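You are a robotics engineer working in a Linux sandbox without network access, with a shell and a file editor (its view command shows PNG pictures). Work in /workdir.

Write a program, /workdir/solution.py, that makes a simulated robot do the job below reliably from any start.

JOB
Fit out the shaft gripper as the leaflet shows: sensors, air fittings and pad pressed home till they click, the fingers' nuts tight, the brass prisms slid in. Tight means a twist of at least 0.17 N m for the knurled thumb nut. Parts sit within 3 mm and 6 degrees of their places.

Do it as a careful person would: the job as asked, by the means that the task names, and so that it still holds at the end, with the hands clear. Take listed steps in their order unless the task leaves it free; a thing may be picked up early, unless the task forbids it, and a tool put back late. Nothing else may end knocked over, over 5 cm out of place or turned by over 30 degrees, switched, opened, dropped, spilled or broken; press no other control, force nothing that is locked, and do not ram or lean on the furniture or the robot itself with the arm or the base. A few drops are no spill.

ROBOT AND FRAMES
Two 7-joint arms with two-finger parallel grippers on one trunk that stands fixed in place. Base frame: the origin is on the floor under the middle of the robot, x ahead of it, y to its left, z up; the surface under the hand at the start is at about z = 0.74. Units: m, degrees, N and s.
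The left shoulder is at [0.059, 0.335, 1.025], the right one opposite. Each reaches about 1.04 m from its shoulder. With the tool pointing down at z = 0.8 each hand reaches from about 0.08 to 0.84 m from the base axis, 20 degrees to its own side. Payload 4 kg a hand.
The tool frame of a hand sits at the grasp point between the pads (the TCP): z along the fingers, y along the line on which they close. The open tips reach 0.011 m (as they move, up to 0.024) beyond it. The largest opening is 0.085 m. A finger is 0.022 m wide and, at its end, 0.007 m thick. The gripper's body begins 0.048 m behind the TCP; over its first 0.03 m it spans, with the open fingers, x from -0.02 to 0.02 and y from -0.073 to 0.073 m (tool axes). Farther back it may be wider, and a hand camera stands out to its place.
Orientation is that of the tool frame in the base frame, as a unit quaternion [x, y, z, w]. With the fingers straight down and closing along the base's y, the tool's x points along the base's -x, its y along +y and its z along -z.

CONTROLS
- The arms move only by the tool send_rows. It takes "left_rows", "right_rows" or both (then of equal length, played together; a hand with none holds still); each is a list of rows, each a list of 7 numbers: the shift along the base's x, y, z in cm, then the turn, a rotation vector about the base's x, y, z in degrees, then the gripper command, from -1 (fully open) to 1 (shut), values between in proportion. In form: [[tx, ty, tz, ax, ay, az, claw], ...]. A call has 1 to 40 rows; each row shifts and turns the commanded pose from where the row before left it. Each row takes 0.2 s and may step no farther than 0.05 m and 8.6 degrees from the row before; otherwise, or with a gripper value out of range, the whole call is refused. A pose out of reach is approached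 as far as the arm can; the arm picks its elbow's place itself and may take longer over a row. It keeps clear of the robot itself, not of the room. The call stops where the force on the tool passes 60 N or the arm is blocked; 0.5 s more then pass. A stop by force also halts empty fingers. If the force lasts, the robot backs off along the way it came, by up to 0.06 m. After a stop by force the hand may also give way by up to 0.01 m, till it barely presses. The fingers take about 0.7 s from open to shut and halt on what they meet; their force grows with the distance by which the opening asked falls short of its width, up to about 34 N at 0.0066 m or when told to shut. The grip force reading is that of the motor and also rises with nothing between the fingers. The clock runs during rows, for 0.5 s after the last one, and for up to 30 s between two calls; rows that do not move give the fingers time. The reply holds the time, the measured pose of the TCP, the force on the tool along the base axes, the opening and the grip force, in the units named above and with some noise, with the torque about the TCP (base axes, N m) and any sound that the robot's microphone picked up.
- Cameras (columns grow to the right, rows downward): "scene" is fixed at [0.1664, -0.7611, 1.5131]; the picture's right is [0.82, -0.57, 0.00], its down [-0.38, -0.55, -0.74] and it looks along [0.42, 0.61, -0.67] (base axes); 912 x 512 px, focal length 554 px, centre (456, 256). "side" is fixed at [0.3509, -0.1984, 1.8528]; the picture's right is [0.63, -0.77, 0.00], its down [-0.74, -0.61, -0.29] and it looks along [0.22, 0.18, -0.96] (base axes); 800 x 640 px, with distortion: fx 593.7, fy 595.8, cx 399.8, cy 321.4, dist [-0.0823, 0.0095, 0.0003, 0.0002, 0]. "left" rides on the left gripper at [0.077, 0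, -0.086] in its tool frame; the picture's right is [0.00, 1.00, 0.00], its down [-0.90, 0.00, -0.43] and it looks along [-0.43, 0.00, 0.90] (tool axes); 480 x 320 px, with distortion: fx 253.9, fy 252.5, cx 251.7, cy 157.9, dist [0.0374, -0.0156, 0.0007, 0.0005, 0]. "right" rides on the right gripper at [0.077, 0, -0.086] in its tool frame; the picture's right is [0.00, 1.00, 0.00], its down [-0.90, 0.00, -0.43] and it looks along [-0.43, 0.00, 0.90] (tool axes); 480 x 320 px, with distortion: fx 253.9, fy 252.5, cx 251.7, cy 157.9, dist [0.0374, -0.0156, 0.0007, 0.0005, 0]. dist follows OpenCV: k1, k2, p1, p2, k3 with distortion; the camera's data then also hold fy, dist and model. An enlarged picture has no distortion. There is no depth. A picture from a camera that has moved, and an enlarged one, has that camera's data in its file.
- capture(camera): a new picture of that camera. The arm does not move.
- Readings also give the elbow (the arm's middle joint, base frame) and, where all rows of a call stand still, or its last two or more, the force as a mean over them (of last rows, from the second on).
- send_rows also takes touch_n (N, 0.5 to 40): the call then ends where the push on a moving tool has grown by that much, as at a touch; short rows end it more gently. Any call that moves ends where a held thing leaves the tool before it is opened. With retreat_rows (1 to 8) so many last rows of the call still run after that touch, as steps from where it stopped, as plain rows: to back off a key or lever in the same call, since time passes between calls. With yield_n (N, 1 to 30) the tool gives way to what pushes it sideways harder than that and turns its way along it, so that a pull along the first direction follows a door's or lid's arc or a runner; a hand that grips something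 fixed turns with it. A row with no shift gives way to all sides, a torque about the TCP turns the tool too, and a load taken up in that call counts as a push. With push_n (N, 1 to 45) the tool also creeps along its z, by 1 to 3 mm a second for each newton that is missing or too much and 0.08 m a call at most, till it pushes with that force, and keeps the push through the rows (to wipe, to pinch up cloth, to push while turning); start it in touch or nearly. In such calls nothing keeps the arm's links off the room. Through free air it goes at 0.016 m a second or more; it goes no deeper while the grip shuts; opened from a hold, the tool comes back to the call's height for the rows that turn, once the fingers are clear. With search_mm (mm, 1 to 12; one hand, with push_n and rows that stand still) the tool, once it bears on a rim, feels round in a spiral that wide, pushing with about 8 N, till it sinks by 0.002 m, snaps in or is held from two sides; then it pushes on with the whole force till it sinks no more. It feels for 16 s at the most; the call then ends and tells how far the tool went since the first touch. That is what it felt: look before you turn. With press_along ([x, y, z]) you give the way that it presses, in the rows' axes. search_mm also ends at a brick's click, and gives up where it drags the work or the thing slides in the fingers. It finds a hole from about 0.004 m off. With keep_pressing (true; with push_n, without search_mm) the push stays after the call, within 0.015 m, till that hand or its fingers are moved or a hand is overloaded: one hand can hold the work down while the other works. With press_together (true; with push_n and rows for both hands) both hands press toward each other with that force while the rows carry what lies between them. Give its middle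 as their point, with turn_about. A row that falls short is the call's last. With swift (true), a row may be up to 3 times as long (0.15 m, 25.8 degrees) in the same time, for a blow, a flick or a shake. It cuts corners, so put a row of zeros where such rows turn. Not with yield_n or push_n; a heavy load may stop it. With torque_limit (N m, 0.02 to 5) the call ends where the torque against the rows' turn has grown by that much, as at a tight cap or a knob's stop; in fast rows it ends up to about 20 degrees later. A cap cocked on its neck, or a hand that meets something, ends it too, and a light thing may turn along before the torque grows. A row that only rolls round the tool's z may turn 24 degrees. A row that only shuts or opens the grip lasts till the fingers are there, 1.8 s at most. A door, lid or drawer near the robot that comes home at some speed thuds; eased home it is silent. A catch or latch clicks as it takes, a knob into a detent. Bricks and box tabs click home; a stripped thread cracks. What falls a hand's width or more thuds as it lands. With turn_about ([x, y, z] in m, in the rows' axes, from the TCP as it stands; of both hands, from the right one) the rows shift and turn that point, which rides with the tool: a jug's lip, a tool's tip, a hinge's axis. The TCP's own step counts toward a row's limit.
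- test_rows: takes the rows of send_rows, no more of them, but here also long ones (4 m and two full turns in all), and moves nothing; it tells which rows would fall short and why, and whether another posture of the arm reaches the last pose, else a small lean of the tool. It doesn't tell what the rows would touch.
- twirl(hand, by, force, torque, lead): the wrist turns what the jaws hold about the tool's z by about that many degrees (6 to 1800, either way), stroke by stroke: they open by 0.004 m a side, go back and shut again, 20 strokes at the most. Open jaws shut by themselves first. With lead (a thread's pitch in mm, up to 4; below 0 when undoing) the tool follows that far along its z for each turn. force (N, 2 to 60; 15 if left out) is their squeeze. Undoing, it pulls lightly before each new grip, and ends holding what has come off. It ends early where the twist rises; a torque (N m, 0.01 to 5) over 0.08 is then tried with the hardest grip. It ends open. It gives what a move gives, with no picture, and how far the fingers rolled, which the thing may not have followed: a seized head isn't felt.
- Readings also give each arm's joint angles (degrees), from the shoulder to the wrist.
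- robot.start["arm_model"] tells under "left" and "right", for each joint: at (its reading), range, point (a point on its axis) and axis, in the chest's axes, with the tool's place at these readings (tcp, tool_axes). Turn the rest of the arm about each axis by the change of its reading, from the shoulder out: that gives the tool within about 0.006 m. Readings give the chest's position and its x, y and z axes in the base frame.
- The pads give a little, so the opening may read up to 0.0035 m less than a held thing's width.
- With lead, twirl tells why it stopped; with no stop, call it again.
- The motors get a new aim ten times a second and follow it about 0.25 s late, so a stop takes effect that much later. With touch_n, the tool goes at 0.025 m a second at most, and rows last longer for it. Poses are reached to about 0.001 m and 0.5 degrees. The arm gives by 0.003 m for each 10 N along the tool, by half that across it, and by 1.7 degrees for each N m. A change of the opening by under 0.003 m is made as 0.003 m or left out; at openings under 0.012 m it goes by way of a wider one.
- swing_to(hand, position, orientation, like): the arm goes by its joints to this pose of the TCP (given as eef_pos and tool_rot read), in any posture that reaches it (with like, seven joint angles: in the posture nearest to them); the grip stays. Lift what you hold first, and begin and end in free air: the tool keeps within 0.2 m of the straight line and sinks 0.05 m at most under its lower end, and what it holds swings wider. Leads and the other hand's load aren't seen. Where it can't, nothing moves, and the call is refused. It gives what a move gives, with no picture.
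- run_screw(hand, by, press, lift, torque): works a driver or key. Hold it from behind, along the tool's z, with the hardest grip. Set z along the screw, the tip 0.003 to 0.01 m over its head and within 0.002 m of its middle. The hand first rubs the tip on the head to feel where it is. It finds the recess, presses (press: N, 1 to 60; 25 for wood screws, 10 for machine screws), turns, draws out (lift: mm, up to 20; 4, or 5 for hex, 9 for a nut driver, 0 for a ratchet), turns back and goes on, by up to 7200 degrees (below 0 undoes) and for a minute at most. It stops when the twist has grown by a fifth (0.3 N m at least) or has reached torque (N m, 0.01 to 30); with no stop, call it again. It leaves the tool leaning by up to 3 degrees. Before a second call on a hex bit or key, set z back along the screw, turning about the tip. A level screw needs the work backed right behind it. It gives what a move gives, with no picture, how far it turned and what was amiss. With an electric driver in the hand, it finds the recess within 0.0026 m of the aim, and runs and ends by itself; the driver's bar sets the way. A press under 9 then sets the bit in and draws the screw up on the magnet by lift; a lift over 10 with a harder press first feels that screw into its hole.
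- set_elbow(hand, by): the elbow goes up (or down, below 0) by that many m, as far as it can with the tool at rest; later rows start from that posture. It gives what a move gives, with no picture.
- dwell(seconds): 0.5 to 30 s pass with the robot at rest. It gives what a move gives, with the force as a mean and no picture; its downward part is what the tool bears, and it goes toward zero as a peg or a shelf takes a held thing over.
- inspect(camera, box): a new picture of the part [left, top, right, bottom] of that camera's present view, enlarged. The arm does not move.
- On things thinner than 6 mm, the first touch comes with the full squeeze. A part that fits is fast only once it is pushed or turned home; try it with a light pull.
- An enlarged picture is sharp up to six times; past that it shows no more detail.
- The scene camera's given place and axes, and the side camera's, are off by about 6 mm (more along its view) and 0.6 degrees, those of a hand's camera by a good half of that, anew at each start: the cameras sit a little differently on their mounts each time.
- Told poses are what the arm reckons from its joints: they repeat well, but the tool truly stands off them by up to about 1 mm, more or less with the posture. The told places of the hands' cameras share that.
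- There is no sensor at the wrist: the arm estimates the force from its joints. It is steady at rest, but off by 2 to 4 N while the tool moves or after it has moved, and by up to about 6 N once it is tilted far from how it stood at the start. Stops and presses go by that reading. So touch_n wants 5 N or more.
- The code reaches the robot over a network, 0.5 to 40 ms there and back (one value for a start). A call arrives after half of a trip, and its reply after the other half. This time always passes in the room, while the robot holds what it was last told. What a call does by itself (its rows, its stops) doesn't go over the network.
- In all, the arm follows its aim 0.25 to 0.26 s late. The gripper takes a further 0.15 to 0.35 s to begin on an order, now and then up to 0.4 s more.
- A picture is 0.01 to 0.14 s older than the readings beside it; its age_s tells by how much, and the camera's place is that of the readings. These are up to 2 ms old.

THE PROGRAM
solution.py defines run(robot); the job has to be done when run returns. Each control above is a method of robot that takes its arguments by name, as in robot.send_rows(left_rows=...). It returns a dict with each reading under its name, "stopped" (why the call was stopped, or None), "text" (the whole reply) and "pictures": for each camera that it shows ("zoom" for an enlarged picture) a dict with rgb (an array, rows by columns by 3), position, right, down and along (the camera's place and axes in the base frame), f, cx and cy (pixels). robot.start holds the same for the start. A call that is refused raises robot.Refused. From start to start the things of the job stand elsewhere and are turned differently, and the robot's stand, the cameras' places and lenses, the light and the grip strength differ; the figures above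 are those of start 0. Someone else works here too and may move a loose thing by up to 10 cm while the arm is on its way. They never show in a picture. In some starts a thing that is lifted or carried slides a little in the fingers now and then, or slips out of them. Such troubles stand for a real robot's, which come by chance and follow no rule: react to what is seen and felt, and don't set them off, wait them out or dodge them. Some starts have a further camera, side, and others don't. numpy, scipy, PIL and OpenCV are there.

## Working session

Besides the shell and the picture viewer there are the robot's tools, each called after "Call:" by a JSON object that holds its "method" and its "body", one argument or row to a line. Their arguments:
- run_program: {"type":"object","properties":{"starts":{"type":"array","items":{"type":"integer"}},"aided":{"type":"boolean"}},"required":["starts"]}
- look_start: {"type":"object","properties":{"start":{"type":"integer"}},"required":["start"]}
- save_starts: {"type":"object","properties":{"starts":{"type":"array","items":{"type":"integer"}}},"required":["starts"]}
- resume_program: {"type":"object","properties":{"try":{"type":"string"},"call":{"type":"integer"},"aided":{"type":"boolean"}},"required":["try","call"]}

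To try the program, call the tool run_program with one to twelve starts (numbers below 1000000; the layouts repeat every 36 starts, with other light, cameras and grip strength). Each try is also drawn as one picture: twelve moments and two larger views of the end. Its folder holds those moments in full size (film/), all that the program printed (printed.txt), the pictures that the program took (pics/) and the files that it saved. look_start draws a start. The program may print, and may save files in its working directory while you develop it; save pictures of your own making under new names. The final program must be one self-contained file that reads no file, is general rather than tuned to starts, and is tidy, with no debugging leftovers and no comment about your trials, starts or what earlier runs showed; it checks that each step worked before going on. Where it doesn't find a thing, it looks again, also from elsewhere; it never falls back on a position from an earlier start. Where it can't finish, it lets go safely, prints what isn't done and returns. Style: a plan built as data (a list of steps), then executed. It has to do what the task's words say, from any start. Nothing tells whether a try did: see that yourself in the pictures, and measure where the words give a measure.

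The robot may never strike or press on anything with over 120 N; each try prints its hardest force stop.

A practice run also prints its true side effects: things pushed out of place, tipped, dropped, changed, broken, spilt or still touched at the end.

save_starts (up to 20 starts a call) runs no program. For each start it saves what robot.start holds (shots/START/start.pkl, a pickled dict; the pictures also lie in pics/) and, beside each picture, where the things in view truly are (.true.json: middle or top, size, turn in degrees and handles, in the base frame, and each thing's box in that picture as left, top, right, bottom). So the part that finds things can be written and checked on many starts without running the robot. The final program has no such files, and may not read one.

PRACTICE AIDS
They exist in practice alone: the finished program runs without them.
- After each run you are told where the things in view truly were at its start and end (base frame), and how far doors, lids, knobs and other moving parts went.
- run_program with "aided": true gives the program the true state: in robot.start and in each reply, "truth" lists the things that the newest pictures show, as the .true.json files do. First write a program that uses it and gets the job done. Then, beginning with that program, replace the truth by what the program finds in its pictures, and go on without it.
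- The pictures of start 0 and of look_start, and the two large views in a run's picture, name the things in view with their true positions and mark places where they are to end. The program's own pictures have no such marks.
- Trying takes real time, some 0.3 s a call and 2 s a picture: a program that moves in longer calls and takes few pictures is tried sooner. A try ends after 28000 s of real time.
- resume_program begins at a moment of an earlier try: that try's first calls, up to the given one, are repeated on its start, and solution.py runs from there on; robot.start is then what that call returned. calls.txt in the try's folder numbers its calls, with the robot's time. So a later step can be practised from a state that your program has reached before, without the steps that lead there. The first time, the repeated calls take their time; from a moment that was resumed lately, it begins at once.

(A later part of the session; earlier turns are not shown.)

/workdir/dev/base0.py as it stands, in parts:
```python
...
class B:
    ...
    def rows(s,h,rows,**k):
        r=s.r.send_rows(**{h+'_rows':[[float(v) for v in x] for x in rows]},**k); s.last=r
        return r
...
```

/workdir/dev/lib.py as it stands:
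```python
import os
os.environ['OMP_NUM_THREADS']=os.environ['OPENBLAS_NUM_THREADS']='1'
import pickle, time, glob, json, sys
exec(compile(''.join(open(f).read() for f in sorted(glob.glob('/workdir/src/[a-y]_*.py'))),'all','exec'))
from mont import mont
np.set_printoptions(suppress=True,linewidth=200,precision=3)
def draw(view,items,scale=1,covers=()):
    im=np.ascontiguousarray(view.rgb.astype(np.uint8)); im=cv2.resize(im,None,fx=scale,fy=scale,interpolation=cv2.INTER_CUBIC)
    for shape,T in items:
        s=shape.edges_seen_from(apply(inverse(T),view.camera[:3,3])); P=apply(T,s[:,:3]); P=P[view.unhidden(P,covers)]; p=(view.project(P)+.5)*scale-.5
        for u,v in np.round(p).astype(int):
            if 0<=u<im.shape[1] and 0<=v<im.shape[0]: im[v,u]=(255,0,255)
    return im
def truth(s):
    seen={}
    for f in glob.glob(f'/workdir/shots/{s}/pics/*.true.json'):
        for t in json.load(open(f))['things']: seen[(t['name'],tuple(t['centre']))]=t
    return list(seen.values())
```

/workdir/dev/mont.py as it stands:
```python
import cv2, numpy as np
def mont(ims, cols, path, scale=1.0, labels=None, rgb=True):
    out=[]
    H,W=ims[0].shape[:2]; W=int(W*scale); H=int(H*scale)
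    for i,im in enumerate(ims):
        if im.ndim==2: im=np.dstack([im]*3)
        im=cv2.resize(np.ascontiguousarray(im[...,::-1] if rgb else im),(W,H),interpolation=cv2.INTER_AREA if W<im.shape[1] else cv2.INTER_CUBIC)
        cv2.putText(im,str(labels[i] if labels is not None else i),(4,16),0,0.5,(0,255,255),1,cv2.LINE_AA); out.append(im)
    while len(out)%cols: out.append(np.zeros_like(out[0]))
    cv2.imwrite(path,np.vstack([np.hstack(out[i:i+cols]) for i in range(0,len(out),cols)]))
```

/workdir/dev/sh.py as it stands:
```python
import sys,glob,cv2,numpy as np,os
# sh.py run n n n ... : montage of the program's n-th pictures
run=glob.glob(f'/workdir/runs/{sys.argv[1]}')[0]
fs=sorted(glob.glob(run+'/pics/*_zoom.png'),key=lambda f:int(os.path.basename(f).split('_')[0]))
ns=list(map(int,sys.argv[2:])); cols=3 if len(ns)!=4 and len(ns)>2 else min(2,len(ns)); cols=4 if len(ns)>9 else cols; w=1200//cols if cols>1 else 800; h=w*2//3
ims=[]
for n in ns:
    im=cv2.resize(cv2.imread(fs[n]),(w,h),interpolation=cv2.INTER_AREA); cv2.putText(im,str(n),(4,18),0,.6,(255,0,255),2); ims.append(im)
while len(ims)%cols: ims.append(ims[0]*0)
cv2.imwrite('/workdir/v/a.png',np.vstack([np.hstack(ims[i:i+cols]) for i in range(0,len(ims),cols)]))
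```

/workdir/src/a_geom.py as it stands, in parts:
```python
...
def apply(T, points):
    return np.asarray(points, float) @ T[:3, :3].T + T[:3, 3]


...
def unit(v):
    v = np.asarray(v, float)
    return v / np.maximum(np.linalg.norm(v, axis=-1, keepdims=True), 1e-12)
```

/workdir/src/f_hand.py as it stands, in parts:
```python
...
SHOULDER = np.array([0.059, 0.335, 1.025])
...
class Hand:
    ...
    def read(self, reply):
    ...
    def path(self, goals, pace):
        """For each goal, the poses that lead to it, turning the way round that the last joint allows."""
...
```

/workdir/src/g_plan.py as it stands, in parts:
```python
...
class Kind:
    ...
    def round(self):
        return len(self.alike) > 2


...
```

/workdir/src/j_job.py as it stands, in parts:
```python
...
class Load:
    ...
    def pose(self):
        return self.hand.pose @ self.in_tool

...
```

```bash
cd /workdir/runs; sed -n '/FOUND/,$p' 013_start5/printed.txt | grep -v '^ *$' | tr -s ' ' | sed -e 's/^\[[0-9]* [0-9]*s p[0-9]*\] //' -e 's/\[ /[/g' -e 's/ \]/]/g' | cut -c1-130 | awk '/STEP/{n++} n==1||n==2||n==4||n==6||n==8||n==12||n==13' | grep -v twirl
```

```text
STEP pad on the middle pin
take right cost 2 lean 0 0.024 [0.671 -0.249 0.739]
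pre 107 0.81 [-1.3 0. 0.6 0. 0. -0.1]
shut 108 0.78 [0.1 0. 0.] 0.8 [0.1 0. 0.2 0. 0.4 0.] 0.0236
high 109 0.82 [0. 0. 0.] 0.83 [0. 0. 0.1 0. 0.3 0.] 0.0236
body 110 0.78 [0.3 0.2 0. 0. 0. -0.1]
hover 111 0.83 [0. 0. 0.1] 0.83 [0.1 0. 0.2 0. 0.1 0.] 0.0236
body 112 0.69 [0.2 -0.4 0. 0. 0. 0.1]
miss [0.2 0. -0.2 -0.1 0.1 -0.1] [-0.2 0.2 -0.2]
at [-0.2 -0.1 12.4 -0.2 0.2 -0.1] [-0.8 -1.2 -0.9]
press [-0.4 -0.5 -2.5] [0. 0.1 -1.7] [-0.9 -1. -0.2] []
press [-0.8 -0.8 -5.] [-0.1 -0.2 -4.3] [-0.9 1.3 -1.] []
press [-1.2 -0.7 -7.5] [-0.2 -0.2 -6.7] [-1.2 2. -0.2] []
press [-1.7 -0.5 -9.7] [-0.2 -0.6 -9.6] [1.9 3.9 -2.] []
press [-1.3 0.2 -10.3] [-0.3 -0.1 -10.2] [0. 1.2 -0.4] []
press [-1.6 0.3 -12.8] [-0.2 -0.1 -10.2] [-0.5 0.4 1.4] []
press [-1.9 0.2 -15.3] [-0.2 -0.1 -10.3] [-0.8 -0.1 4.5] []
press [-2.3 0. -17.8] [-0.1 0. -10.3] [-1.7 -0.7 7.] []
press [-2.9 -0.3 -20.3] [-0.2 0. -10.4] [-1.2 -1.2 10.3] []
press [-3.4 -0.7 -22.8] [-0.2 0. -10.5] [-1.5 -0.5 12.5] []
HEARD snap
press [-4. -1. -25.3] [-0.4 -0.2 -11.2] [-0.2 0.6 14.8] ['snap']
pressed True [-0.5 -0.2 1.2 0.3 -0.3 0.4] [-3.6 1. 0.1]
check 113 0.9 [-0.3 0. 1.4 -0.2 0.3 0.] ['snap']
STEP sensor in the left socket
take right cost 6 lean 10 0.012 [0.74 -0.167 0.748]
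pre 114 0.82 [-0.1 -3.1 0.3 0. 0. 0.]
shut 115 0.33 [0. -0.1 0.1] 0.36 [1.5 -0.1 0.3 0. -1.7 0.] 0.0121
high 116 0.38 [-0.1 0. 0.1] 0.39 [-0.2 0. 0.7 0.1 0.6 0.] 0.0121
body 117 0.8 [-0.2 0.2 0. 0. 0. 0.]
hover 118 0.39 [-0.1 0.1 0.] 0.4 [-0.3 0.1 0.4 0.1 0.5 0.] 0.0121
body 119 0.78 [0.2 -0.1 0. 0. 0. 0.]
miss [-0.2 -0.1 -0.3 0.3 0.1 0.1] [-1.4 0. -1.6]
at [0.3 0.2 1.7 -0.4 -0.1 0.1] [-1.7 0.7 0.6]
press [-0.3 -0. -2.5] [-0.3 0.1 -0.1] [0.7 0.8 4.4] []
press [-0.4 -0.1 -5.] [-0.3 0.2 -0.1] [-0.2 -0.4 7.3] []
press [-0.7 -0.3 -7.5] [-0.3 0.1 -0.2] [-0.4 0.2 9.5] []
press [-1. -0.5 -10.] [-0.2 0.2 -0.2] [-1.5 -0.7 13.] []
press [-1.5 -0.8 -12.5] [-0.3 0.1 -0.3] [-0.3 -0.9 14.8] []
press [-1.8 -1.2 -15.] [-0.4 0.1 -0.3] [-1.3 -1.8 18.3] []
HEARD snap
press [-2.3 -1.7 -17.3] [-0.4 -0.3 -1.2] [0.3 -0.3 19.] ['snap']
pressed True [0.1 0. 0.5 0.1 -0.4 0.] [1.1 0.5 0.]
check 120 0.81 [0.3 0.2 0.7 0.2 -0.3 0.] ['snap', 'snap']
STEP throttle valve on the inner left nipple
take right cost 3 lean 0 0.019 [0.566 -0.164 0.74]
pre 128 0.82 [-0.9 -0.4 0.3 0. 0. -0.1]
shut 129 0.77 [0. 0. -0.1] 0.77 [-0.2 0. -0.3 0. 0.1 0.] 0.0189
high 130 0.69 [-0.1 0. 0.] 0.69 [-0.2 0. -0.2 0. 0. 0.] 0.0189
body 131 0.8 [0.3 0. 0. 0. 0. 0.1]
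hover 132 0.7 [0. 0. 0.] 0.7 [-0.1 0. -0.1 0. 0. 0.] 0.0189
body 133 0.81 [0. 0. 0. 0. 0. 0.]
miss [0.2 -0.4 0. 0. 0.3 -0.2] [-0.3 -0.1 -0.4]
at [-0.4 -0.4 1.4 0.1 -0.2 0.3] [-0.9 -0.7 0.3]
press [-0.3 -0.3 -2.5] [0. 0.1 -0.1] [-1.2 -1.3 3.2] []
press [-0.8 -0.8 -5.] [-0.1 0.1 -0.1] [-1.3 -2.1 6.7] []
press [-1.3 -1.4 -7.1] [-0.1 0.1 -0.1] [-2.2 -2. 9.6] []
press [-1.9 -1.9 -8.8] [-0.2 0. -0.2] [-1.7 -2.2 12.] []
press [-2.4 -2.5 -10.6] [-0.2 0. -0.2] [-1.6 -1.3 13.2] []
press [-2.9 -2.9 -13.1] [-0.3 -0.1 -0.3] [-1.3 -1.7 16.9] []
press [-3.4 -3.5 -15.5] [-0.3 -0.1 -0.3] [-1.8 -1.3 19.4] []
HEARD snap
press [-3.9 -3.9 -17.8] [-0.3 -0.1 -1.3] [-0.1 -1.2 20.8] ['snap']
pressed True [-0.5 -0.3 0.1 0.2 -0.4 0.3] [-0.3 -1.5 0.4]
check 134 0.7 [-0.2 -0.3 0.3 0.1 0.2 0.] ['snap', 'snap', 'snap']
STEP silencer on the outer left nipple
take left cost 1 lean 0 0.017 [0.402 -0.169 0.739]
pre 142 0.83 [0.3 0. -0.2 0. 0. -0.1]
shut 143 0.81 [0.3 0. 0.1] 0.83 [0. 0. 0.7 -0.1 -0.4 0.] 0.0167
high 144 0.71 [0.1 0. 0.] 0.71 [0. 0. 0.1 0. -0.1 0.] 0.0167
body 145 0.77 [0.3 0.3 0. 0. 0. 0.1]
hover 146 0.74 [0. 0. 0.] 0.75 [-0.1 0. 0.2 0. -0.2 0.] 0.0167
body 147 0.78 [-0.1 0. 0. 0. 0. 0.]
miss [0.2 -0.2 0.3 0.1 -0.1 0.1] [0.8 -0.2 1.7]
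at [-0.1 -0.2 9.2 0.1 0.1 0.1] [0.6 0.5 1.7]
press [-0.3 0.2 -2.5] [0.1 0. 0.1] [-1. 1. 3.1] []
press [-0.8 0.6 -5.] [0. 0. 0.1] [-1.3 1.8 8.] []
press [-1.3 1. -7.3] [-0.1 0.1 0.1] [-2. 1.1 11.1] []
press [-2. 1.3 -9.6] [-0.2 0.2 0.1] [-3.2 1.5 14.7] []
HEARD snap
press [-2.7 1.7 -10.8] [-0.6 0.1 -9.9] [4. -1.4 -0.4] ['snap']
press [-2. 1.4 -11.4] [-0.6 0.1 -9.9] [2.9 -1.1 1.2] ['snap']
press [-1.6 1.3 -13.] [-0.6 0.1 -9.8] [0.7 -0.3 6.] ['snap']
press [-1.8 1.3 -15.5] [-0.6 0.1 -9.8] [-0.4 0.1 9.1] ['snap']
press [-2.1 1.5 -18.] [-0.6 0.1 -9.8] [-2.2 0.8 14.2] ['snap']
pressed True [-0.7 -0.1 -0.6 0.1 -0.3 0.1] [1.2 0.1 2.]
check 148 0.77 [-0.3 -0.2 -0.2 -0.1 0. 0.] ['snap']
STEP finger on the back left slide
take left cost 1 lean 0 0.02 [0.484 0.237 0.74]
pre 156 0.68 [0.1 -0.1 -0.4 0. 0. 0.1]
shut 157 0.67 [-0.1 1. 0.] 0.69 [0. 1. 0.2 -0.4 -0.3 -0.1] 0.0201
high 158 0.8 [0.1 -0.1 0.1] 0.81 [0.1 0. 0.2 -0.2 0. 0.] 0.0201
body 159 0.49 [-0.3 -0.2 0. 0. 0. 0.2]
hover 160 0.8 [0. 0.1 0.1] 0.8 [0.1 0.1 0.3 0. 0. 0.] 0.0201
body 161 0.57 [0.4 -0.2 0. 0. 0. -0.1]
miss [0.8 0.1 -0.2 0.2 -0.1 0.] [0.2 -0.3 -0.3]
at [0.3 0.4 0.1 -0.3 -0.1 0.] [0.5 -0.5 2.6]
check 162 0.74 [-0.2 0.3 -0.1 -0.2 0.1 -0.2] ['snap']
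STEP thumb nut on the back left stud
take left cost 1 lean 0 0.0246 [0.653 0.25 0.74]
pre 184 0.71 [0. -0.6 -0.4 0. 0. 0.]
shut 185 0.71 [-0.1 0. -0.1] 0.71 [-0.4 0. -0.9 0. -2. 0.] 0.0248
high 186 0.62 [-0.1 0. 0.] 0.73 [-0.4 0. -0.9 0. -1.7 0.] 0.0248
body 187 0.78 [0.1 -0.3 0. 0. 0. 0.3]
hover 188 0.56 [0. 0. 0.] 0.68 [-0.3 0. -0.9 0. -1.6 0.] 0.0248
body 189 0.48 [0.5 -0.2 0. 0. 0. 0.1]
miss [0.1 0.4 0.4 -0.1 0.1 0.] [-0.3 -0.2 0.5]
at [-0.1 0.4 5.4 -0.1 0.1 0.] [0.1 -0.4 2.4]
check 190 0.65 [-0.1 -0.3 3.6 0.1 -1. 0.] ['snap']
check 191 0.67 [-0.1 0.1 1.6 0.1 -1. 0.] ['snap']
check 192 0.7 [0.2 -0.1 -0.5 0.2 -1.3 0.] ['snap']
STOPPED the twist at the wrist rose to the torque asked for
check 193 0.72 [0.2 -0.2 -0.9 -0.3 -1.5 0.] ['snap']
check 194 0.71 [-0.1 -0.1 -0.4 0. -0.2 0.] ['snap']
STEP prism in the back left finger
take left cost 11 lean 0 0.0296 [0.424 0.146 0.74]
pre 195 0.93 [0. 0.4 0. 0. 0. -0.1]
shut 196 0.87 [-0.2 0.1 -0.2] 0.88 [0. 0.1 -0.4 0.2 -0.1 0.] 0.0301
high 197 0.81 [0.1 0. -0.1] 0.81 [0.2 0. -0.3 0. -0.1 0.] 0.0301
body 198 0.73 [0.1 0.2 0. 0. 0. -0.1]
hover 199 0.8 [0. 0. -0.1] 0.81 [0.1 0. -0.1 0. 0. 0.] 0.0301
body 200 0.7 [-0.4 -0.2 0. 0. 0. 0.1]
miss [0.3 0. -0.6 0.2 0.2 0.2] [-0.1 0.6 -0.9]
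at [0.9 0.1 -0.2 0.4 0.2 0.2] [-1.1 1.3 3.2]
check 201 0.87 [0.4 0.8 -1.2 -0.1 0.1 0.1] ['snap']
```

```bash
cd /workdir/runs; cat > ../dev/brief.py <<'E'
import re,sys,glob
for d in sorted(glob.glob(f'/workdir/runs/{sys.argv[1]}')):
    t=open(d+'/printed.txt').read(); out=[]
    for blk in t.split('STEP ')[1:]:
        name=blk.split(' on ')[0].split(' in ')[0].split()[-1][:3]
        g=lambda tag:(re.findall(r'\] '+tag+r' (\d+) ([\d.]+)',blk) or [('','')])[-1]
        ck=re.findall(r'check (\d+) ([\d.]+) \[\s*(\S+)\s+(\S+)\s+(\S+)',blk)
        out.append(f"{name}{g('pre')[0]}({g('pre')[1][1:]} {g('shut')[1][1:]} {g('high')[1][1:]} {g('hover')[1][1:]})"+('S' if 'HEARD snap' in blk else '')+(f"{ck[-1][1][1:]}z{ck[-1][4]}" if ck else ''))
    print(d[-8:],' '.join(out))
E
python ../dev/brief.py '013*'
```

```text
3_start1 
_start10 pad102(.0   ) sen105(.83 .27 .33 .3)S.86z0.6 sen112(.82 .29 .3 .32)S.83z0.6 val119(.89 .79 .71 .79)S.79z0.6 val126(.87 .81 .7 .77)S.78z0.5 sil133(.82 .65 .72 .76)S.85z0.2 sil140(.84 .77 .73 .79)S.81z0.3 fin147(.78 .86 .84 .82) fin155(.8 .78 .85 .88).83z0.2 fin162(.82 .89 .83 .79).75z0.1 fin(   ) nut169(.78 .69 .72 .73).71z-0.6 pri180(.81 .7 .72 .76).73z-1.5 pri187(.82 .76 .77 .78).74z-0.5
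_start12 pad96(.86 .82 .83 .83)S.9z1.6 sen103(.86 .46 .41 .42)S.86z0.8 sen110(.83 .36 .3 .33)S.83z0.8 val117(.87 .79 .7 .79)S.78z-0.1 val124(.86 .79 .74 .81)S.78z0.3 sil131(.82 .63 .79 .82)S.83z0.4 sil138(.79 .65 .74 .8)S.85z0.3 fin145(.77 .83 .87 .88).83z0.1 fin152(.88 .79 .85 .86).84z0.4 fin159(.75 .77 .85 .82).82z0.2 fin166(.81 .84 .78 .79).85z0.2 nut173(.71 .68 .64 .62).75z-0.1 pri184(.83 .76 .78 .79).83z-0.3 pri191(.96 .92 .38 .41).91z0. pri198(.85 .78 .8 .78).8z-0.4 pri205(.83 .79  )
3_start2 pad104(.78 .79 .88 .9)S.9z1.5 sen111(.75 .47 .4 .45)S.88z0.8 sen118(.8 .41 .35 .32)S.83z0.7 val125(.88 .7 .7 .68)S.76z0.6 val132(.84 .79 .73 .77)S.87z0. sil139(.84 .68 .72 .74)S.83z0.4 sil146(.84 .72 .79 .67)S.85z0.3 fin153(.73 .75 .84 .87).79z0.6 fin160(.82 .8 .84 .86).32z-3.4 fin167(.83 .82 .87 .8).79z0.1 fin174(.74 .76 .82 .78).83z0.4 nut181(.7 .69 .66 .61).75z-0.2 pri192(.86 .71 .77 .77).79z0.5 pri199(.88 .87 .85 .81).9z-1.3 pri206(.82 .74 .74 .75).78z-0.7
3_start4 pad101(.0   ) sen104(.0   ) sen107(.84 .35 .31 .33)S.83z0.9 val114(.87 .67 .6 .5)S.76z-0.2 val121(.85 .7 .68 .69)S.67z0.2 sil128(.0   ) sil131(.82 .66 .69 .66)S.81z0.5 fin138(.84 .82 .76 .82).72z0.3 fin145(.69 .72 .84 .82).19z1.2 fin152(.79 .7 .77 .73).69z0.2 fin159(.79 .8 .78 .82).8z0.4 nut166(.63 .59 .64 .61).68z-1.2 pri177(.0   ) pri180(.85   ) pri183(.81 .73 .76 .75).11z8.5
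3_start5 pad107(.81 .78 .82 .83)S.9z1.4 sen114(.82 .33 .38 .39)S.81z0.7 sen121(.81 .25 .34 .34)S.85z0.8 val128(.82 .77 .69 .7)S.7z0.3 val135(.88 .74 .78 .76)S.89z0.3 sil142(.83 .81 .71 .74)S.77z-0.2 sil149(.81 .75 .71 .75)S.83z0.4 fin156(.68 .67 .8 .8).74z-0.1 fin163(.82 .77 .81 .78).79z0.4 fin170(.81 .78 .83 .78).79z-0.1 fin177(.84 .82 .76 .76).79z0.7 nut184(.71 .71 .62 .56).71z-0.4 pri195(.93 .87 .81 .8).87z-1.2 pri202(.88 .91 .9 .89).91z0.4 pri209(.89 .86 .86 .85).91z-1.5 pri216(.83 .76 .72 .74).72z-0.1
3_start8 pad94(.0   ) sen97(.84 .42 .33 .39)S.86z0.8 sen104(.85 .37 .39 .39)S.86z0.7 val111(.79 .77 .65 .73)S.82z0.4 val118(.81 .74 .74 .8)S.8z0.2 sil125(.82 .8 .73 .76)S.84z0.4 sil132(.86 .76 .74 .79)S.83z0.5 fin139(.8 .84 .82 .81).73z0.4 fin146(.78 .79 .75 .74).76z0.5 fin153(.77 .81 .79 .75).79z0.6 fin160(.81 .84 .76 .82).83z0.6 nut167(.77 .7 .69 .64).76z-0.6 pri178(.9 .89 .82 .83).92z-1.7 pri185(.75 .82 .75 .76).72z0.2 pri192(.9 .91 .83 .83).93z-0.3 pri199(.87 .86 .86 .88).93z-0.4
3_start9 pad101(.87 .74 .75 .77)S.85z1.7 sen108(.82 .38 .35 .35)S.85z0.6 sen115(.83 .3 .32 .34)S.85z0.7 val122(.9 .8 .7 .75)S.78z0.1 val129(.81 .74 .74 .8)S.73z0.4 sil136(.85 .77  ) sil140(.85 .89 .74 .74)S.83z0.5 fin147(.84 .85 .86 .86).79z0.1 fin154(.74 .82 .8 .79).82z0.4 fin161(.82 .8 .26 .26).76z-0.2 fin168(.83 .76 .8 .77).87z0.2 nut175(.74 .73 .72 .69).78z-0.4 pri186(.92 .93 .91 .89).91z-1.5 pri193(.86 .8 .76 .75).1z-2.8 pri200(.91 .92 .84 .83).92z-0.5 pri(   )
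```

```bash
cd /workdir/dev; cat > blk.py <<'E'
import re,sys,glob
# blk.py run:pic ... prints the step's block that holds this picture
for a in sys.argv[1:]:
    r,n=a.split(':'); t=open(glob.glob(f'/workdir/runs/{r}')[0]+'/printed.txt').read(); print('==',a)
    for blk in t.split('STEP ')[1:]:
        ps=[int(p) for p in re.findall(r's p(\d+)\]',blk)]
        if ps and ps[0]<=int(n)<ps[-1]:
            for l in blk.strip().split('\n')[:-1]:
                l=re.sub(r' +',' ',l); l=re.sub(r'^\[(\d+) \d+s p\d+\]',r'\1',l).replace('[ ','[').replace(' ]',']'); print(l[:170])
E
python blk.py 013_start4:101 013_start4:128 013_start2:160 013_start4:145 013_start4:183 013_start9:193 013_start10:147 013_start12:191 013_start9:161 013_start4:180
python - <<'E'
s=open('sh.py').read()
s=s.replace('''run=glob.glob(f'/workdir/runs/{sys.argv[1]}')[0]
fs=sorted(glob.glob(run+'/pics/*_zoom.png'),key=lambda f:int(os.path.basename(f).split('_')[0]))
ns=list(map(int,sys.argv[2:]));''','''ns=[]
for a in sys.argv[1:]:
    if '_' in a: fs=sorted(glob.glob(f'/workdir/runs/{a}/pics/*_zoom.png'),key=lambda f:int(os.path.basename(f).split('_')[0]))
    else: ns.append((a,fs[int(a)]))
pass;''').replace('for n in ns:','for n,f in ns:').replace('fs[n]','f')
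open('sh.py','w').write(s)
E
rm ../v/a.png; python sh.py 013_start4 101 102 128 177 013_start10 102 152 013_start9 138 139 013_start12 207 208 013_start2 165 166
```

```text
== 013_start4:101
pad on the middle pin
122 take left cost 2 lean 0 0.024 [0.407 -0.148 0.74]
124 pre 101 0.0 [0. 0. 0. 0. 0. 0.]
128 TROUBLE the part is no longer there
== 013_start4:128
silencer on the outer left nipple
215 take left cost 0 lean 0 0.017 [0.474 -0.209 0.74]
218 pre 128 0.0 [0. 0. 0. 0. 0. 0.]
222 TROUBLE the part is no longer there
== 013_start2:160
finger on the back right slide
334 take left cost 1 lean 0 0.02 [0.526 0.268 0.74]
337 pre 160 0.82 [0.1 -0.8 0.1 0. 0. 0.4]
341 shut 161 0.8 [-0.1 0.2 0.2] 0.81 [0. 0.1 0.5 0. -0.1 -0.1] 0.0199
343 high 162 0.84 [0.1 0. 0.1] 0.85 [0.2 -0.1 0.3 0.1 -0.1 -0.1] 0.0199
344 body 163 0.69 [0. 0.8 0. 0. 0. 0.]
346 hover 164 0.86 [0. 0. 0.1] 0.86 [0. -0.1 0.2 0.1 0. 0.] 0.0199
347 body 165 0.76 [0. -0.9 0. 0. 0. -0.1]
348 miss [-18.1 34.7 59. 0.3 0.2 0.4] [-0.4 0.8 -0.8]
349 at [-17.4 33.2 78.9 0.3 0.2 0.4] [-1.4 0.7 -1.4]
350 press [-0.5 0.1 -2.5] [0.1 0. -2.3] [0. 0.1 -0.8] []
351 press [-0.7 0.3 -5.] [-0.7 0.4 -4.9] [0.8 -0.2 -0.9] []
352 press [-0.9 0.3 -7.5] [-0.5 0.3 -7.3] [1.4 -0.2 -0.7] []
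353 press [-0.8 0.4 -10.] [-0.5 0.3 -10.7] [0.8 0.1 -1.3] []
354 press [-1. 0.6 -12.5] [-0.4 0.5 -11.9] [0.9 0. -0.8] []
355 press [-1.1 0.7 -15.] [-1.6 0.9 -14.8] [1. -0.2 -0.6] []
356 press [-1.1 0.8 -17.5] [-1.5 0.8 -17.3] [0.8 -0.5 -0.7] []
357 press [-1.2 0.8 -20.] [-1.4 0.8 -20.1] [0.7 -1.4 0.1] []
358 press [-1.4 0.6 -22.5] [-1.3 0.8 -20.4] [0.7 -1.2 0.1] []
359 press [-1.5 0.5 -25.] [-1.4 0.8 -21.] [0.6 -1.3 0.2] []
360 press [-1.7 0.4 -27.5] [-1.3 0.8 -20.9] [0.7 -1.2 0.2] []
361 press [-1.8 0.3 -30.] [-1.3 0.8 -20.9] [0.7 -1.3 0.2] []
362 press [-1.9 0.2 -32.5] [-1.3 0.8 -20.9] [0.8 -1.3 0.1] []
363 press [-2. 0. -35.] [-1.3 0.8 -20.9] [0.7 -1.1 0.1] []
364 press [-2.2 -0.1 -37.5] [-1.3 0.8 -20.9] [0.7 -1.2 0.2] []
365 press [-2.3 -0.2 -40.] [-1.3 0.8 -20.9] [0.7 -1.2 0.1] []
366 press [-2.4 -0.3 -42.5] [-1.3 0.8 -20.9] [0.8 -1.2 0.1] []
367 press [-2.5 -0.4 -45.] [-1.3 0.8 -20.9] [0.7 -1.2 0.2] []
368 press [-2.7 -0.5 -47.5] [-1.3 0.8 -20.9] [0.6 -1.4 0.1] []
369 press [-2.8 -0.7 -50.] [-1.3 0.8 -20.9] [0.7 -1.2 0.2] []
370 press [-3. -0.8 -52.5] [-1.3 0.8 -20.9] [0.7 -1.3 0.1] []
371 press [-3.1 -0.9 -55.] [-1.3 0.8 -20.9] [0.8 -1.2 0.1] []
372 press [-3.2 -1.1 -57.5] [-1.3 0.8 -20.9] [0.7 -1.4 0.1] []
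373 press [-3.3 -1.2 -60.] [-1.3 0.8 -20.9] [0.7 -1.2 0.1] []
374 press [-3.5 -1.3 -62.5] [-1.3 0.8 -20.9] [0.7 -1.3 0.1] []
375 press [-3.6 -1.5 -65.] [-1.3 0.8 -20.9] [0.7 -1.3 0.2] []
376 press [-3.7 -1.6 -67.5] [-1.3 0.8 -20.9] [0.7 -1.3 0.1] []
377 press [-3.9 -1.7 -70.] [-1.3 0.8 -20.9] [0.6 -1.2 0.2] []
378 press [-4. -1.8 -72.5] [-1.3 0.8 -20.9] [0.7 -1.4 0.1] []
379 press [-4.2 -2. -75.] [-1.3 0.8 -20.9] [0.7 -1.3 0.1] []
380 pressed [-17.5 34.8 85.1 0.3 0.2 0.3] [-0.7 -0.5 -1.9]
383 check 166 0.32 [-1.4 -1.7 -3.4 -0.3 0.9 0.3] ['snap']
== 013_start4:145
finger on the back right slide
275 take left cost 1 lean 0 0.02 [0.565 0.301 0.74]
277 pre 145 0.69 [1.1 -0.2 0. 0. 0. -0.1]
281 shut 146 0.72 [-0.2 -0.2 0.] 0.72 [-0.2 -0.2 0. 0.2 0. 0.1] 0.02
283 high 147 0.84 [0. 0.1 -0.1] 0.84 [0. 0.2 -0.2 -0.1 0. 0.1] 0.02
284 body 148 0.67 [0.5 0.2 0. 0. 0. 0.2]
286 hover 149 0.82 [0. 0. 0.] 0.83 [0. 0. -0.1 0. 0. 0.] 0.02
287 body 150 0.71 [-0.3 -0.1 0. 0. 0. -0.2]
288 miss [-13.2 43.8 61.1 -0.5 -0.5 -6.8] [-2.1 0.9 -2.5]
289 at [-12.3 42.2 78.9 -0.4 -0.5 -6.4] [-1.4 1. -1.8]
290 press [-0.1 0.1 -2.5] [0.3 0.2 -2.8] [0.3 0. 1.] []
291 press [-0.4 0.2 -5.] [0.2 -0.1 -4.3] [1. 0. 1.8] []
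292 press [-0.4 0.3 -7.5] [0.2 0. -7.7] [0.8 -0.5 2.6] []
293 press [-0.6 0.3 -10.] [-0.4 0.2 -9.7] [0.9 -0.3 2.3] []
294 press [-0.7 0.4 -12.5] [-0.4 0.1 -12.1] [1.5 -0.2 2.3] []
295 press [-0.7 0.4 -15.] [-0.2 0.3 -15.1] [1. -0.2 2.1] []
296 press [-0.7 0.5 -17.5] [-0.4 0.3 -16.7] [2.2 -0.7 2.1] []
297 press [-0.5 0.4 -19.7] [0. 0.4 -19.5] [2.3 -0.7 1.8] []
298 press [-0.3 0.4 -21.9] [0. 0.3 -21.7] [2.2 -0.2 1.6] []
299 press [-0.2 0.5 -24.2] [0.2 0.4 -23.7] [2. -0.5 0.8] []
300 press [-0. 0.5 -26.7] [0.1 0.5 -26.8] [2.7 0.1 0.8] []
301 press [0.3 0.6 -28.6] [0.2 0.7 -28.8] [1.7 0. 1.1] []
302 press [0.4 0.7 -31.1] [0.1 0.5 -29.2] [0.9 0.9 4.5] []
303 press [0.3 0.9 -33.6] [0.4 0.9 -29.9] [0.9 1.3 7.] []
304 press [0.1 1.3 -36.1] [0.7 1.2 -30.4] [0.5 2.1 10.2] []
305 press [-0. 1.8 -38.5] [0.5 2.1 -30.9] [0.8 1.5 12.2] []
306 pressed [-11.4 43.5 48.8 -0.8 -0.4 -6.4] [-1.8 -0.4 0.8]
309 check 151 0.19 [0.3 -1. 1.2 -1. -0.2 0.] ['snap']
== 013_start4:183
prism in the front right finger
382 take right cost 12 lean 0 0.0296 [0.636 -0.226 0.74]
385 pre 183 0.81 [-1.3 1.9 -0.2 0. 0. 0.3]
389 shut 184 0.73 [0.3 0. 0.1] 0.76 [0.6 0. 1. -0.1 1.1 -0.1] 0.03
391 high 185 0.76 [0. 0. 0.1] 0.76 [0.2 0. 0.4 0. 0.3 0.] 0.03
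392 body 186 0.75 [-0.2 0.2 0. 0. 0. -0.1]
394 hover 187 0.75 [0. 0. 0.1] 0.75 [0.1 0. 0.3 0. 0.1 0.] 0.03
395 body 188 0.79 [0.1 -0.3 0. 0. 0. -0.1]
396 miss [5.6 -36.8 16.5 -0.3 0. -16.2] [-1.3 -0.5 -3.5]
397 at [3.9 -26.1 37.6 -0.3 0.2 -11.4] [0.3 0. -2.4]
398 press [0.1 -0.1 -2.5] [-0.3 -0.1 -1.2] [1.2 1.1 3.8] []
399 press [0.1 -0. -5.] [-0.3 -0.1 -1.2] [1.1 0.7 7.4] []
400 press [0.1 -0.1 -7.5] [-0.3 -0.1 -1.3] [0.9 0.3 11.3] []
401 press [0. -0.2 -10.] [-0.3 -0.1 -1.3] [0.8 0.1 13.9] []
402 pressed [3.4 -27. 36.2 -0.2 0.1 -11.4] [0.1 0.2 -0.7]
== 013_start9:193
prism in the back right finger
411 take right cost 9 lean 0 0.0296 [0.563 -0.208 0.74]
413 pre 193 0.86 [0.6 0.4 0.9 0. 0. -0.3]
417 shut 194 0.8 [0.3 0. 0.] 0.82 [0.2 0. 0. 0. 0.4 0.] 0.03
419 high 195 0.76 [-0.1 0. 0.] 0.76 [-0.2 0. -0.1 0. 0.3 0.] 0.03
420 body 196 0.79 [0.1 -0.2 0. 0. 0. -0.1]
422 hover 197 0.75 [0. 0. 0.] 0.75 [0. 0. 0.1 0. 0.1 0.] 0.03
423 body 198 0.71 [-0.4 0.3 0. 0. 0. 0.]
424 miss [0.8 -0.2 0.1 -0.2 0.1 0.4] [0.6 1.3 -1.1]
425 at [0.3 0.2 36.2 -0.2 0.1 0.4] [-0.2 0.9 0.1]
426 press [-0.4 -0.2 -2.5] [-0.5 0.2 0.3] [0.2 1.2 4.] []
427 press [-0.7 -0.1 -5.] [-0.3 0.3 0.2] [-1. 0.4 8.3] []
428 press [-1.1 -0.1 -7.5] [-0.6 0.4 0.2] [0.1 0.9 10.6] []
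429 press [-1.4 -0.1 -10.] [-0.7 0.5 0.2] [0. 0.8 12.9] []
430 pressed [0. 0.4 36.4 -0.2 0. 0.4] [0.8 1.7 1.1]
431 HEARD thud
433 check 199 0.1 [-0.2 0. -2.8 -0.3 -0.4 0.2] ['thud', 'snap', 'thud']
== 013_start10:147
finger on the back left slide
285 take left cost 1 lean 0 0.02 [0.524 0.171 0.74]
288 pre 147 0.78 [0.3 0.2 -0.3 0. 0. 0.]
292 shut 148 0.86 [-0.2 0.2 0.1] 0.87 [-0.2 0.2 0.2 -0.1 0. -0.1] 0.02
294 high 149 0.84 [0. -0.1 0.] 0.84 [0. 0. 0.1 -0.1 0. 0.] 0.02
295 body 150 0.51 [-0.7 -0.6 0. 0. 0. 0.2]
297 hover 151 0.82 [0. 0.1 0.1] 0.82 [0.1 0.1 0.3 -0.1 -0.1 0.] 0.02
298 body 152 0.43 [-1. 0. 0. 0. 0. -0.1]
302 TROUBLE the body is no longer where it was
== 013_start12:191
prism in the back right finger
416 take left cost 10 lean 0 0.0296 [0.524 -0.202 0.74]
418 pre 191 0.96 [0.8 -1.5 0.6 0. 0. 0.4]
422 shut 192 0.92 [0.2 0. -0.2] 0.93 [0.3 0. -0.5 0.1 0.2 0.] 0.0299
424 high 193 0.38 [-0.1 0. 0.] 0.5 [-1.5 0.1 1.3 0.1 0.5 0.] 0.0299
425 body 194 0.79 [0. -0.1 0. 0. 0. -0.2]
427 hover 195 0.41 [-0.6 0. -0.1] 0.57 [0.1 0. -2.4 0. 1.5 0.1] 0.0299
428 body 196 0.72 [-0.1 -0.1 0. 0. 0. 0.]
429 miss [0.2 -0.1 0.4 0.2 0. -0.2] [0.2 -1.5 0.5]
430 at [0.3 -0.6 24.3 -0.2 0. -0.4] [0.5 -2.1 -2.4]
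431 press [-0.2 0. -2.5] [-0.7 0. -0.7] [0.2 -2. -1.3] []
432 press [-0.4 -0.3 -5.] [-0.4 0. -0.7] [-1.5 -0.5 4.2] []
433 press [-1. -0.2 -7.5] [-0.7 0.3 -1.7] [-1.1 -0.7 4.9] []
434 press [-1.5 -0.2 -10.] [-0.8 0.6 -6.8] [0.6 -1.2 2.5] []
435 press [-1.7 -0.4 -12.5] [-1.3 0.6 -10.4] [0.4 -1.1 2.] []
436 press [-1.8 -0.5 -15.] [-1.9 0.5 -13.6] [1.1 -0.4 1.1] []
437 press [-1.9 -0.4 -17.5] [-1.6 0.7 -15.] [0.6 1.2 2.1] []
438 press [-2. -0. -20.] [-2. 0.7 -18.2] [0.4 0.1 0.5] []
439 press [-2.2 0.1 -22.5] [-2.3 0.7 -19.6] [0.4 -0.4 0.7] []
440 press [-2.4 0.2 -25.] [-2.1 0.8 -20.3] [0.4 -0.4 3.2] []
441 press [-2.6 0.2 -27.5] [-2. 0.8 -20.4] [-0.1 0.1 5.8] []
442 press [-2.9 0.4 -30.] [-1.8 0.9 -20.5] [-0.8 0.7 9.6] []
443 press [-3.3 0.6 -32.5] [-1.8 1. -20.6] [-0.8 0.6 12.] []
444 press [-3.8 0.9 -35.] [-1.7 1.2 -20.8] [-1.7 2.3 15.8] []
445 pressed [-1.7 0.3 3.8 0.3 -0.3 0.3] [0.1 -3.1 -0.6]
448 check 197 0.91 [0.4 0.8 0. -0.5 0.4 0.6] ['snap']
== 013_start9:161
finger on the front left slide
329 take left cost 1 lean 0 0.02 [0.529 0.233 0.74]
332 pre 161 0.82 [0.3 0.5 0.1 0. 0. -0.1]
336 shut 162 0.8 [-0.3 -0.1 0.] 0.77 [-0.3 -0.1 0.1 0. 0.1 0.1] 0.0199
338 high 163 0.26 [0. -0.3 0.] 0.54 [0.2 2.5 -2.9 3.4 -0.2 0.1] 0.0199
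339 body 164 0.77 [0.1 -0.1 0. 0. 0. 0.1]
341 hover 165 0.26 [0.1 -0.2 0.] 0.73 [0. 0.3 -5.7 -0.1 0. 0.] 0.0199
342 body 166 0.74 [0. 0. 0. 0. 0. 0.]
343 miss [0.5 0.2 -0.1 0.1 0.3 0.1] [0.2 1.5 -2.3]
344 at [0.5 -0.3 1.3 -0.1 -0.1 -0.4] [-0.9 0.1 1.]
345 press [-0.5 -0.1 -2.5] [-0.5 0.2 0.] [0.9 -1.9 6.6] []
346 press [-0.5 -0.4 -4.9] [-0.4 0.1 -0.1] [-0.3 -0.6 9.5] []
347 press [-0.9 -0.3 -7.4] [-0.4 0. -0.1] [-1.7 0.2 13.8] []
348 pressed [0.2 -0.4 1.3 -0.2 -0.1 -0.4] [-0.4 0.1 1.5]
351 check 167 0.76 [0.2 0.2 -0.2 -0.1 0.1 -0.6] ['snap']
== 013_start4:180
prism in the front left finger
374 take left cost 10 lean 0 0.0296 [0.356 -0.032 0.74]
376 pre 180 0.85 [0.3 -0.2 0. 0. 0. 0.1]
382 TROUBLE the jaws met something on the way down
```

```bash
cd /workdir/dev; cat > calls.py <<'E'
import pickle,sys,glob,numpy as np
np.set_printoptions(suppress=True,linewidth=200,precision=3)
for a in sys.argv[1:]:
    r,i,j=a.split(':'); C=pickle.load(open(glob.glob(f'/workdir/runs/{r}')[0]+'/log.pkl','rb'))[4]; print('==',a)
    for n in range(int(i),int(j)+1):
        f,k,rep=C[n-1]
        if f in('inspect','capture'): continue
        h=k.get('hand') or ('left' if 'left_rows' in k else 'right'); rows=np.array(k.get(h+'_rows',np.zeros((0,7))))
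        if f=='test_rows': print(n,f,rep); continue
        print(n,len(rows),np.round(rows.sum(0)[:6],1).tolist(),rep[h+'_eef_pos'],np.round(rep[h+'_joint angles']).astype(int).tolist(),rep[h+'_wrist_force'],{a:str(b)[:110] for a,b in rep.items() if b and not a.startswith(('left_','right_','chest','time'))and 'allow' not in a})
E
python calls.py 013_start2:342:349 013_start4:120:123 013_start4:216:217 013_start4:282:285  013_start4:377:378 013_start4:390:393 013_start10:124:124 013_start8:116:117
```

```text
== 013_start2:342:349
342 14 [14.2, -26.7, 15.0, -0.0, 0.1, -1.2] [0.6471, 0.0685, 0.9581] [19, 53, -16, 41, 13, 88, -30] [-0.4, 0.3, -1.7] {'left hand out of reach, approached as far as the arm can': 'row 11 (row 11: the arm would meet the other arm; short by 0.007 m and 0.0 degrees)'}
345 5 [2.1, -3.8, -6.4, -0.4, -0.2, -0.3] [0.6491, 0.0648, 0.9536] [19, 53, -16, 41, 13, 87, -30] [-0.1, 0.9, -0.4] {'left hand out of reach, approached as far as the arm can': 'row 1 (row 1: the arm would meet the other arm; short by 0.027 m and 0.0 degrees)'}
348 4 [1.9, -3.6, -6.1, -0.3, -0.1, -0.4] [0.6499, 0.0639, 0.9512] [19, 54, -16, 40, 13, 87, -30] [-0.4, 0.8, -0.8] {'left hand out of reach, approached as far as the arm can': 'row 1 (row 1: the arm would meet the other arm; short by 0.035 m and 0.0 degrees)'}
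349 20 [1.8, -3.5, -8.7, -0.3, -0.2, -0.4] [0.6506, 0.0624, 0.9471] [19, 54, -16, 40, 13, 87, -30] [-1.4, 0.7, -1.4] {'left hand out of reach, approached as far as the arm can': 'row 2 (row 2: the arm would meet the other arm; short by 0.005 m and 0.0 degrees)'}
== 013_start4:120:123
123 24 [0.7, -59.8, -24.0, -0.4, -0.3, 105.1] [0.4071, 0.0337, 1.0608] [175, -46, 88, 81, 46, 97, 12] [-0.9, 0.4, 0.7] {'left hand out of reach, approached as far as the arm can': 'row 11 (row 11: joint 1 at its end (1 is at the shoulder); short by 0.023 m and 4.0 degrees)'}
== 013_start4:216:217
216 27 [-14.8, -54.5, 22.6, -0.0, 0.0, 149.7] [0.4018, -0.4511, 1.0598] [-76, 30, -88, 94, 30, 85, 151] [-1.5, 1.6, -2.3] {}
217 24 [7.5, -65.9, -22.7, 0.2, 0.2, 104.7] [0.4325, 0.039, 1.0599] [175, -46, 92, 77, 46, 97, 21] [-1.2, 1.0, -0.8] {'left hand out of reach, approached as far as the arm can': 'row 11 (row 11: joint 1 at its end (1 is at the shoulder); short by 0.021 m and 3.0 degrees)'}
== 013_start4:282:285
282 13 [8.0, -24.5, 15.0, -0.1, -0.1, 45.8] [0.6516, 0.1222, 0.9586] [175, -66, 94, 51, 69, 101, -39] [-1.4, 0.5, -1.2] {'left hand out of reach, approached as far as the arm can': 'row 10 (row 10: joint 1 at its end (1 is at the shoulder); short by 0.011 m and 2.0 degrees)'}
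285 5 [1.6, -4.5, -6.4, 0.2, 0.6, 8.3] [0.6526, 0.1214, 0.9563] [175, -66, 96, 51, 68, 100, -39] [-2.4, 0.9, -1.9] {'left hand out of reach, approached as far as the arm can': 'row 1 (row 1: joint 1 at its end (1 is at the shoulder); short by 0.034 m and 4.0 degrees)'}
== 013_start4:377:378
377 8 [-15.8, -6.5, -11.2, 0.4, 0.6, -1.6] [0.5057, 0.0402, 0.9267] [175, -64, 91, 81, 65, 93, 17] [0.0, -1.2, -0.6] {'left hand out of reach, approached as far as the arm can': 'row 1 (row 1: joint 1 at its end (1 is at the shoulder); short by 0.021 m and 0.0 degrees)'}
378 38 [-12.8, -5.4, -12.4, 0.3, 0.4, -1.4] [0.4967, 0.0364, 0.9179] [175, -65, 91, 84, 66, 91, 15] [-0.7, 1.3, 1.2] {'left hand out of reach, approached as far as the arm can': 'row 4 (row 4: joint 1 at its end (1 is at the shoulder); short by 0.007 m and 0.0 degrees)'}
== 013_start4:390:393
390 25 [-4.6, 33.3, 15.0, -0.1, 0.1, 148.9] [0.6009, 0.0639, 0.9333] [27, 61, -37, 33, 32, 91, 28] [-1.2, -0.3, -3.6] {'right hand out of reach, approached as far as the arm can': 'row 22 (row 22: the arm would meet the other arm; short by 0.018 m and 8.0 degrees)'}
393 6 [-0.6, 3.7, -1.4, 0.2, -0.0, 16.1] [0.601, 0.0637, 0.9335] [27, 61, -37, 33, 32, 91, 27] [-1.1, -0.4, -3.6] {'right hand out of reach, approached as far as the arm can': 'row 1 (row 1: the arm would meet the other arm; short by 0.012 m and 5.0 degrees)'}
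== 013_start10:124:124
124 29 [7.7, 10.0, -23.9, 0.1, -0.2, -164.9] [0.4764, -0.3485, 0.8207] [-18, 35, -21, 109, 19, 40, -15] [-0.5, 0.2, -0.4] {}
== 013_start8:116:117
116 28 [8.0, 19.1, -24.0, -0.2, -0.1, -150.0] [0.4799, -0.2575, 0.8201] [-6, 36, -24, 107, 21, 41, -15] [-0.3, 0.5, 0.2] {}
```

```bash
cd /workdir/dev; cat > t_elb.py <<'E'
from lib import *
for r,h in(('013_start4','left'),('013_start2','right'),('013_start5','left'),('013_start8','right')):
    C=pickle.load(open(f'../runs/{r}/log.pkl','rb'))[4]; side=1 if h=='left' else -1; S=SHOULDER*(1,side,1); last=np.zeros(7); o=[]
    for n,(f,k,rep) in enumerate(C):
        if h+'_elbow' not in rep: continue
        q=np.array(rep[h+'_joint angles'])
        if abs(q-last).max()<25: continue
        last=q; T=pose(rep[h+'_eef_pos']); T[:3,:3]=Rotation.from_quat(rep[h+'_tool_rot']).as_matrix()
        w=unit(apply(T,(0,0,-.3095))-S); up=unit(np.array([0,0,1])-w*w[2]); e=np.array(rep[h+'_elbow'])-S
        o.append(f"({T[0,3]:.2f},{T[1,3]:.2f})s{side*np.degrees(np.arctan2(e@np.cross(up,w),e@up)):.0f}:{q[0]:.0f},{q[1]:.0f},{q[2]:.0f},{q[6]:.0f}")
    print(r,h,' '.join(o[:26]))
E
python t_elb.py; python - <<'E'
import pickle
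C=pickle.load(open('/workdir/runs/013_start2/log.pkl','rb'))[4]; print({k:v for k,v in C[344][2].items() if 'elbow' in k or 'pos' in k or 'joint a' in k})
E
rm ../v/a.png;  python sh.py 013_start10 103 152 013_start9 138 139 013_start12 207 208 013_start8 95 013_start9 199 013_start5 118
```

```text
013_start4 left (0.42,0.35)s65:118,-42,71,135 (0.61,0.14)s76:175,-56,92,113 (0.63,0.14)s69:168,-61,98,41 (0.42,0.12)s68:160,-48,79,103 (0.60,0.12)s70:175,-55,97,133 (0.68,0.45)s75:150,-62,97,161 (0.40,0.45)s68:104,-46,71,133 (0.41,0.03)s62:175,-46,88,12 (0.40,0.45)s81:108,-54,64,125 (0.42,0.10)s36:175,-46,126,-30 (0.40,0.45)s77:106,-51,66,127 (0.43,0.04)s61:175,-46,92,21 (0.40,0.45)s96:113,-61,56,117 (0.69,0.23)s77:175,-61,96,-22 (0.67,0.16)s80:170,-72,93,-47 (0.58,0.32)s86:143,-76,85,-6 (0.65,0.12)s77:175,-66,94,-39 (0.59,0.16)s73:163,-67,95,-58 (0.63,0.56)s93:130,-80,82,88 (0.59,0.08)s75:175,-64,94,-57 (0.48,0.50)s85:114,-77,85,-54 (0.67,0.21)s86:165,-72,86,31 (0.67,0.21)s72:163,-72,100,62 (0.57,0.06)s78:175,-69,90,27
013_start2 right (0.40,-0.45)s11:-58,12,-46,175 (0.62,0.06)s34:27,59,-35,111 (0.62,0.06)s24:29,58,-24,24 (0.42,-0.12)s28:-9,25,-60,129 (0.68,-0.12)s44:12,59,-45,152 (0.68,-0.45)s42:-22,54,-46,168 (0.40,-0.45)s17:-66,15,-59,170 (0.79,-0.26)s19:2,72,-17,6 (0.63,0.07)s21:28,61,-22,3 (0.68,-0.12)s14:11,52,-16,-4 (0.63,0.13)s20:34,62,-20,1 (0.70,-0.17)s16:8,60,-16,3 (0.58,-0.22)s9:6,44,-11,-4 (0.55,0.10)s11:37,54,-11,-30 (0.40,-0.45)s38:-76,28,-85,154 (0.62,-0.31)s21:-12,49,-27,-5 (0.55,0.15)s22:40,62,-21,-50 (0.85,-0.35)s41:-5,73,-41,132 (0.55,-0.00)s32:21,64,-32,-38 (0.40,-0.45)s13:-62,13,-51,174 (0.60,-0.15)s3:16,46,-3,77 (0.60,0.09)s4:38,61,-2,52 (0.62,-0.38)s-5:-1,45,8,47 (0.60,0.05)s5:34,55,-3,54
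013_start5 left (0.47,0.27)s32:-34,28,-65,148 (0.63,0.07)s38:10,54,-44,115 (0.63,0.07)s24:15,51,-28,30 (0.42,0.12)s31:-12,27,-64,127 (0.68,0.12)s47:12,60,-48,153 (0.68,0.45)s45:-23,55,-50,167 (0.40,0.45)s24:-73,19,-71,165 (0.40,-0.17)s5:53,52,-5,2 (0.55,0.15)s-6:27,35,11,-15 (0.40,0.45)s-11:27,9,56,-165 (0.48,0.21)s-6:24,31,12,-2 (0.67,0.11)s-10:25,52,14,-15 (0.66,0.56)s-14:-14,56,18,5 (0.67,0.03)s-8:29,60,12,-24 (0.52,0.35)s-21:22,36,37,-84 (0.59,0.11)s-7:28,40,12,-17 (0.38,0.31)s-3:11,22,9,14 (0.59,0.03)s21:19,45,-27,137 (0.65,0.25)s-8:13,50,11,14 (0.67,0.16)s2:15,49,-1,60 (0.41,0.15)s3:23,30,-4,-1 (0.67,0.09)s-18:28,54,22,-104 (0.61,-0.16)s-5:46,66,8,-35 (0.67,0.05)s13:15,54,-14,66 (0.40,0.45)s11:-56,12,-45,175
013_start8 right (0.40,-0.45)s11:-58,12,-46,175 (0.63,-0.03)s32:17,55,-36,115 (0.63,-0.03)s21:21,54,-22,30 (0.42,-0.12)s24:-7,23,-54,132 (0.68,-0.12)s40:12,59,-41,154 (0.68,-0.45)s38:-21,54,-42,169 (0.40,-0.45)s16:-65,14,-56,172 (0.48,-0.26)s15:-6,36,-24,-15 (0.72,-0.22)s22:2,63,-22,-1 (0.64,-0.41)s14:-17,51,-17,-2 (0.55,-0.01)s17:23,47,-21,-29 (0.68,-0.36)s15:-10,56,-16,-6 (0.55,-0.05)s16:18,43,-21,-25 (0.40,-0.45)s16:-66,14,-58,172 (0.69,-0.42)s12:-14,56,-12,2 (0.55,-0.10)s10:17,39,-14,-31 (0.40,-0.45)s11:-58,12,-46,175 (0.57,-0.38)s3:-8,41,-3,-48 (0.67,-0.01)s31:23,65,-29,56 (0.48,-0.05)s24:14,44,-33,44 (0.67,-0.05)s28:17,60,-29,57 (0.51,-0.30)s-2:6,35,4,-62 (0.60,-0.01)s26:19,52,-30,47 (0.72,-0.14)s16:14,72,-13,-4 (0.60,-0.05)s-0:26,43,2,-113
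{'left_eef_pos': [0.6491, 0.0648, 0.9536], 'left_joint angles': [19.2, 53.4, -15.9, 40.6, 12.9, 87.4, -30.1], 'left_elbow': [0.38, 0.2241, 1.277], 'right_eef_pos': [0.5293, -0.0189, 1.0403], 'right_joint angles': [25.4, 55.3, -14.8, 23.4, 0.5, 118.1, -35.5], 'right_elbow': [0.3739, -0.1871, 1.2658], 'chest position': [0.0, 0.0001, 1.0248]}
```

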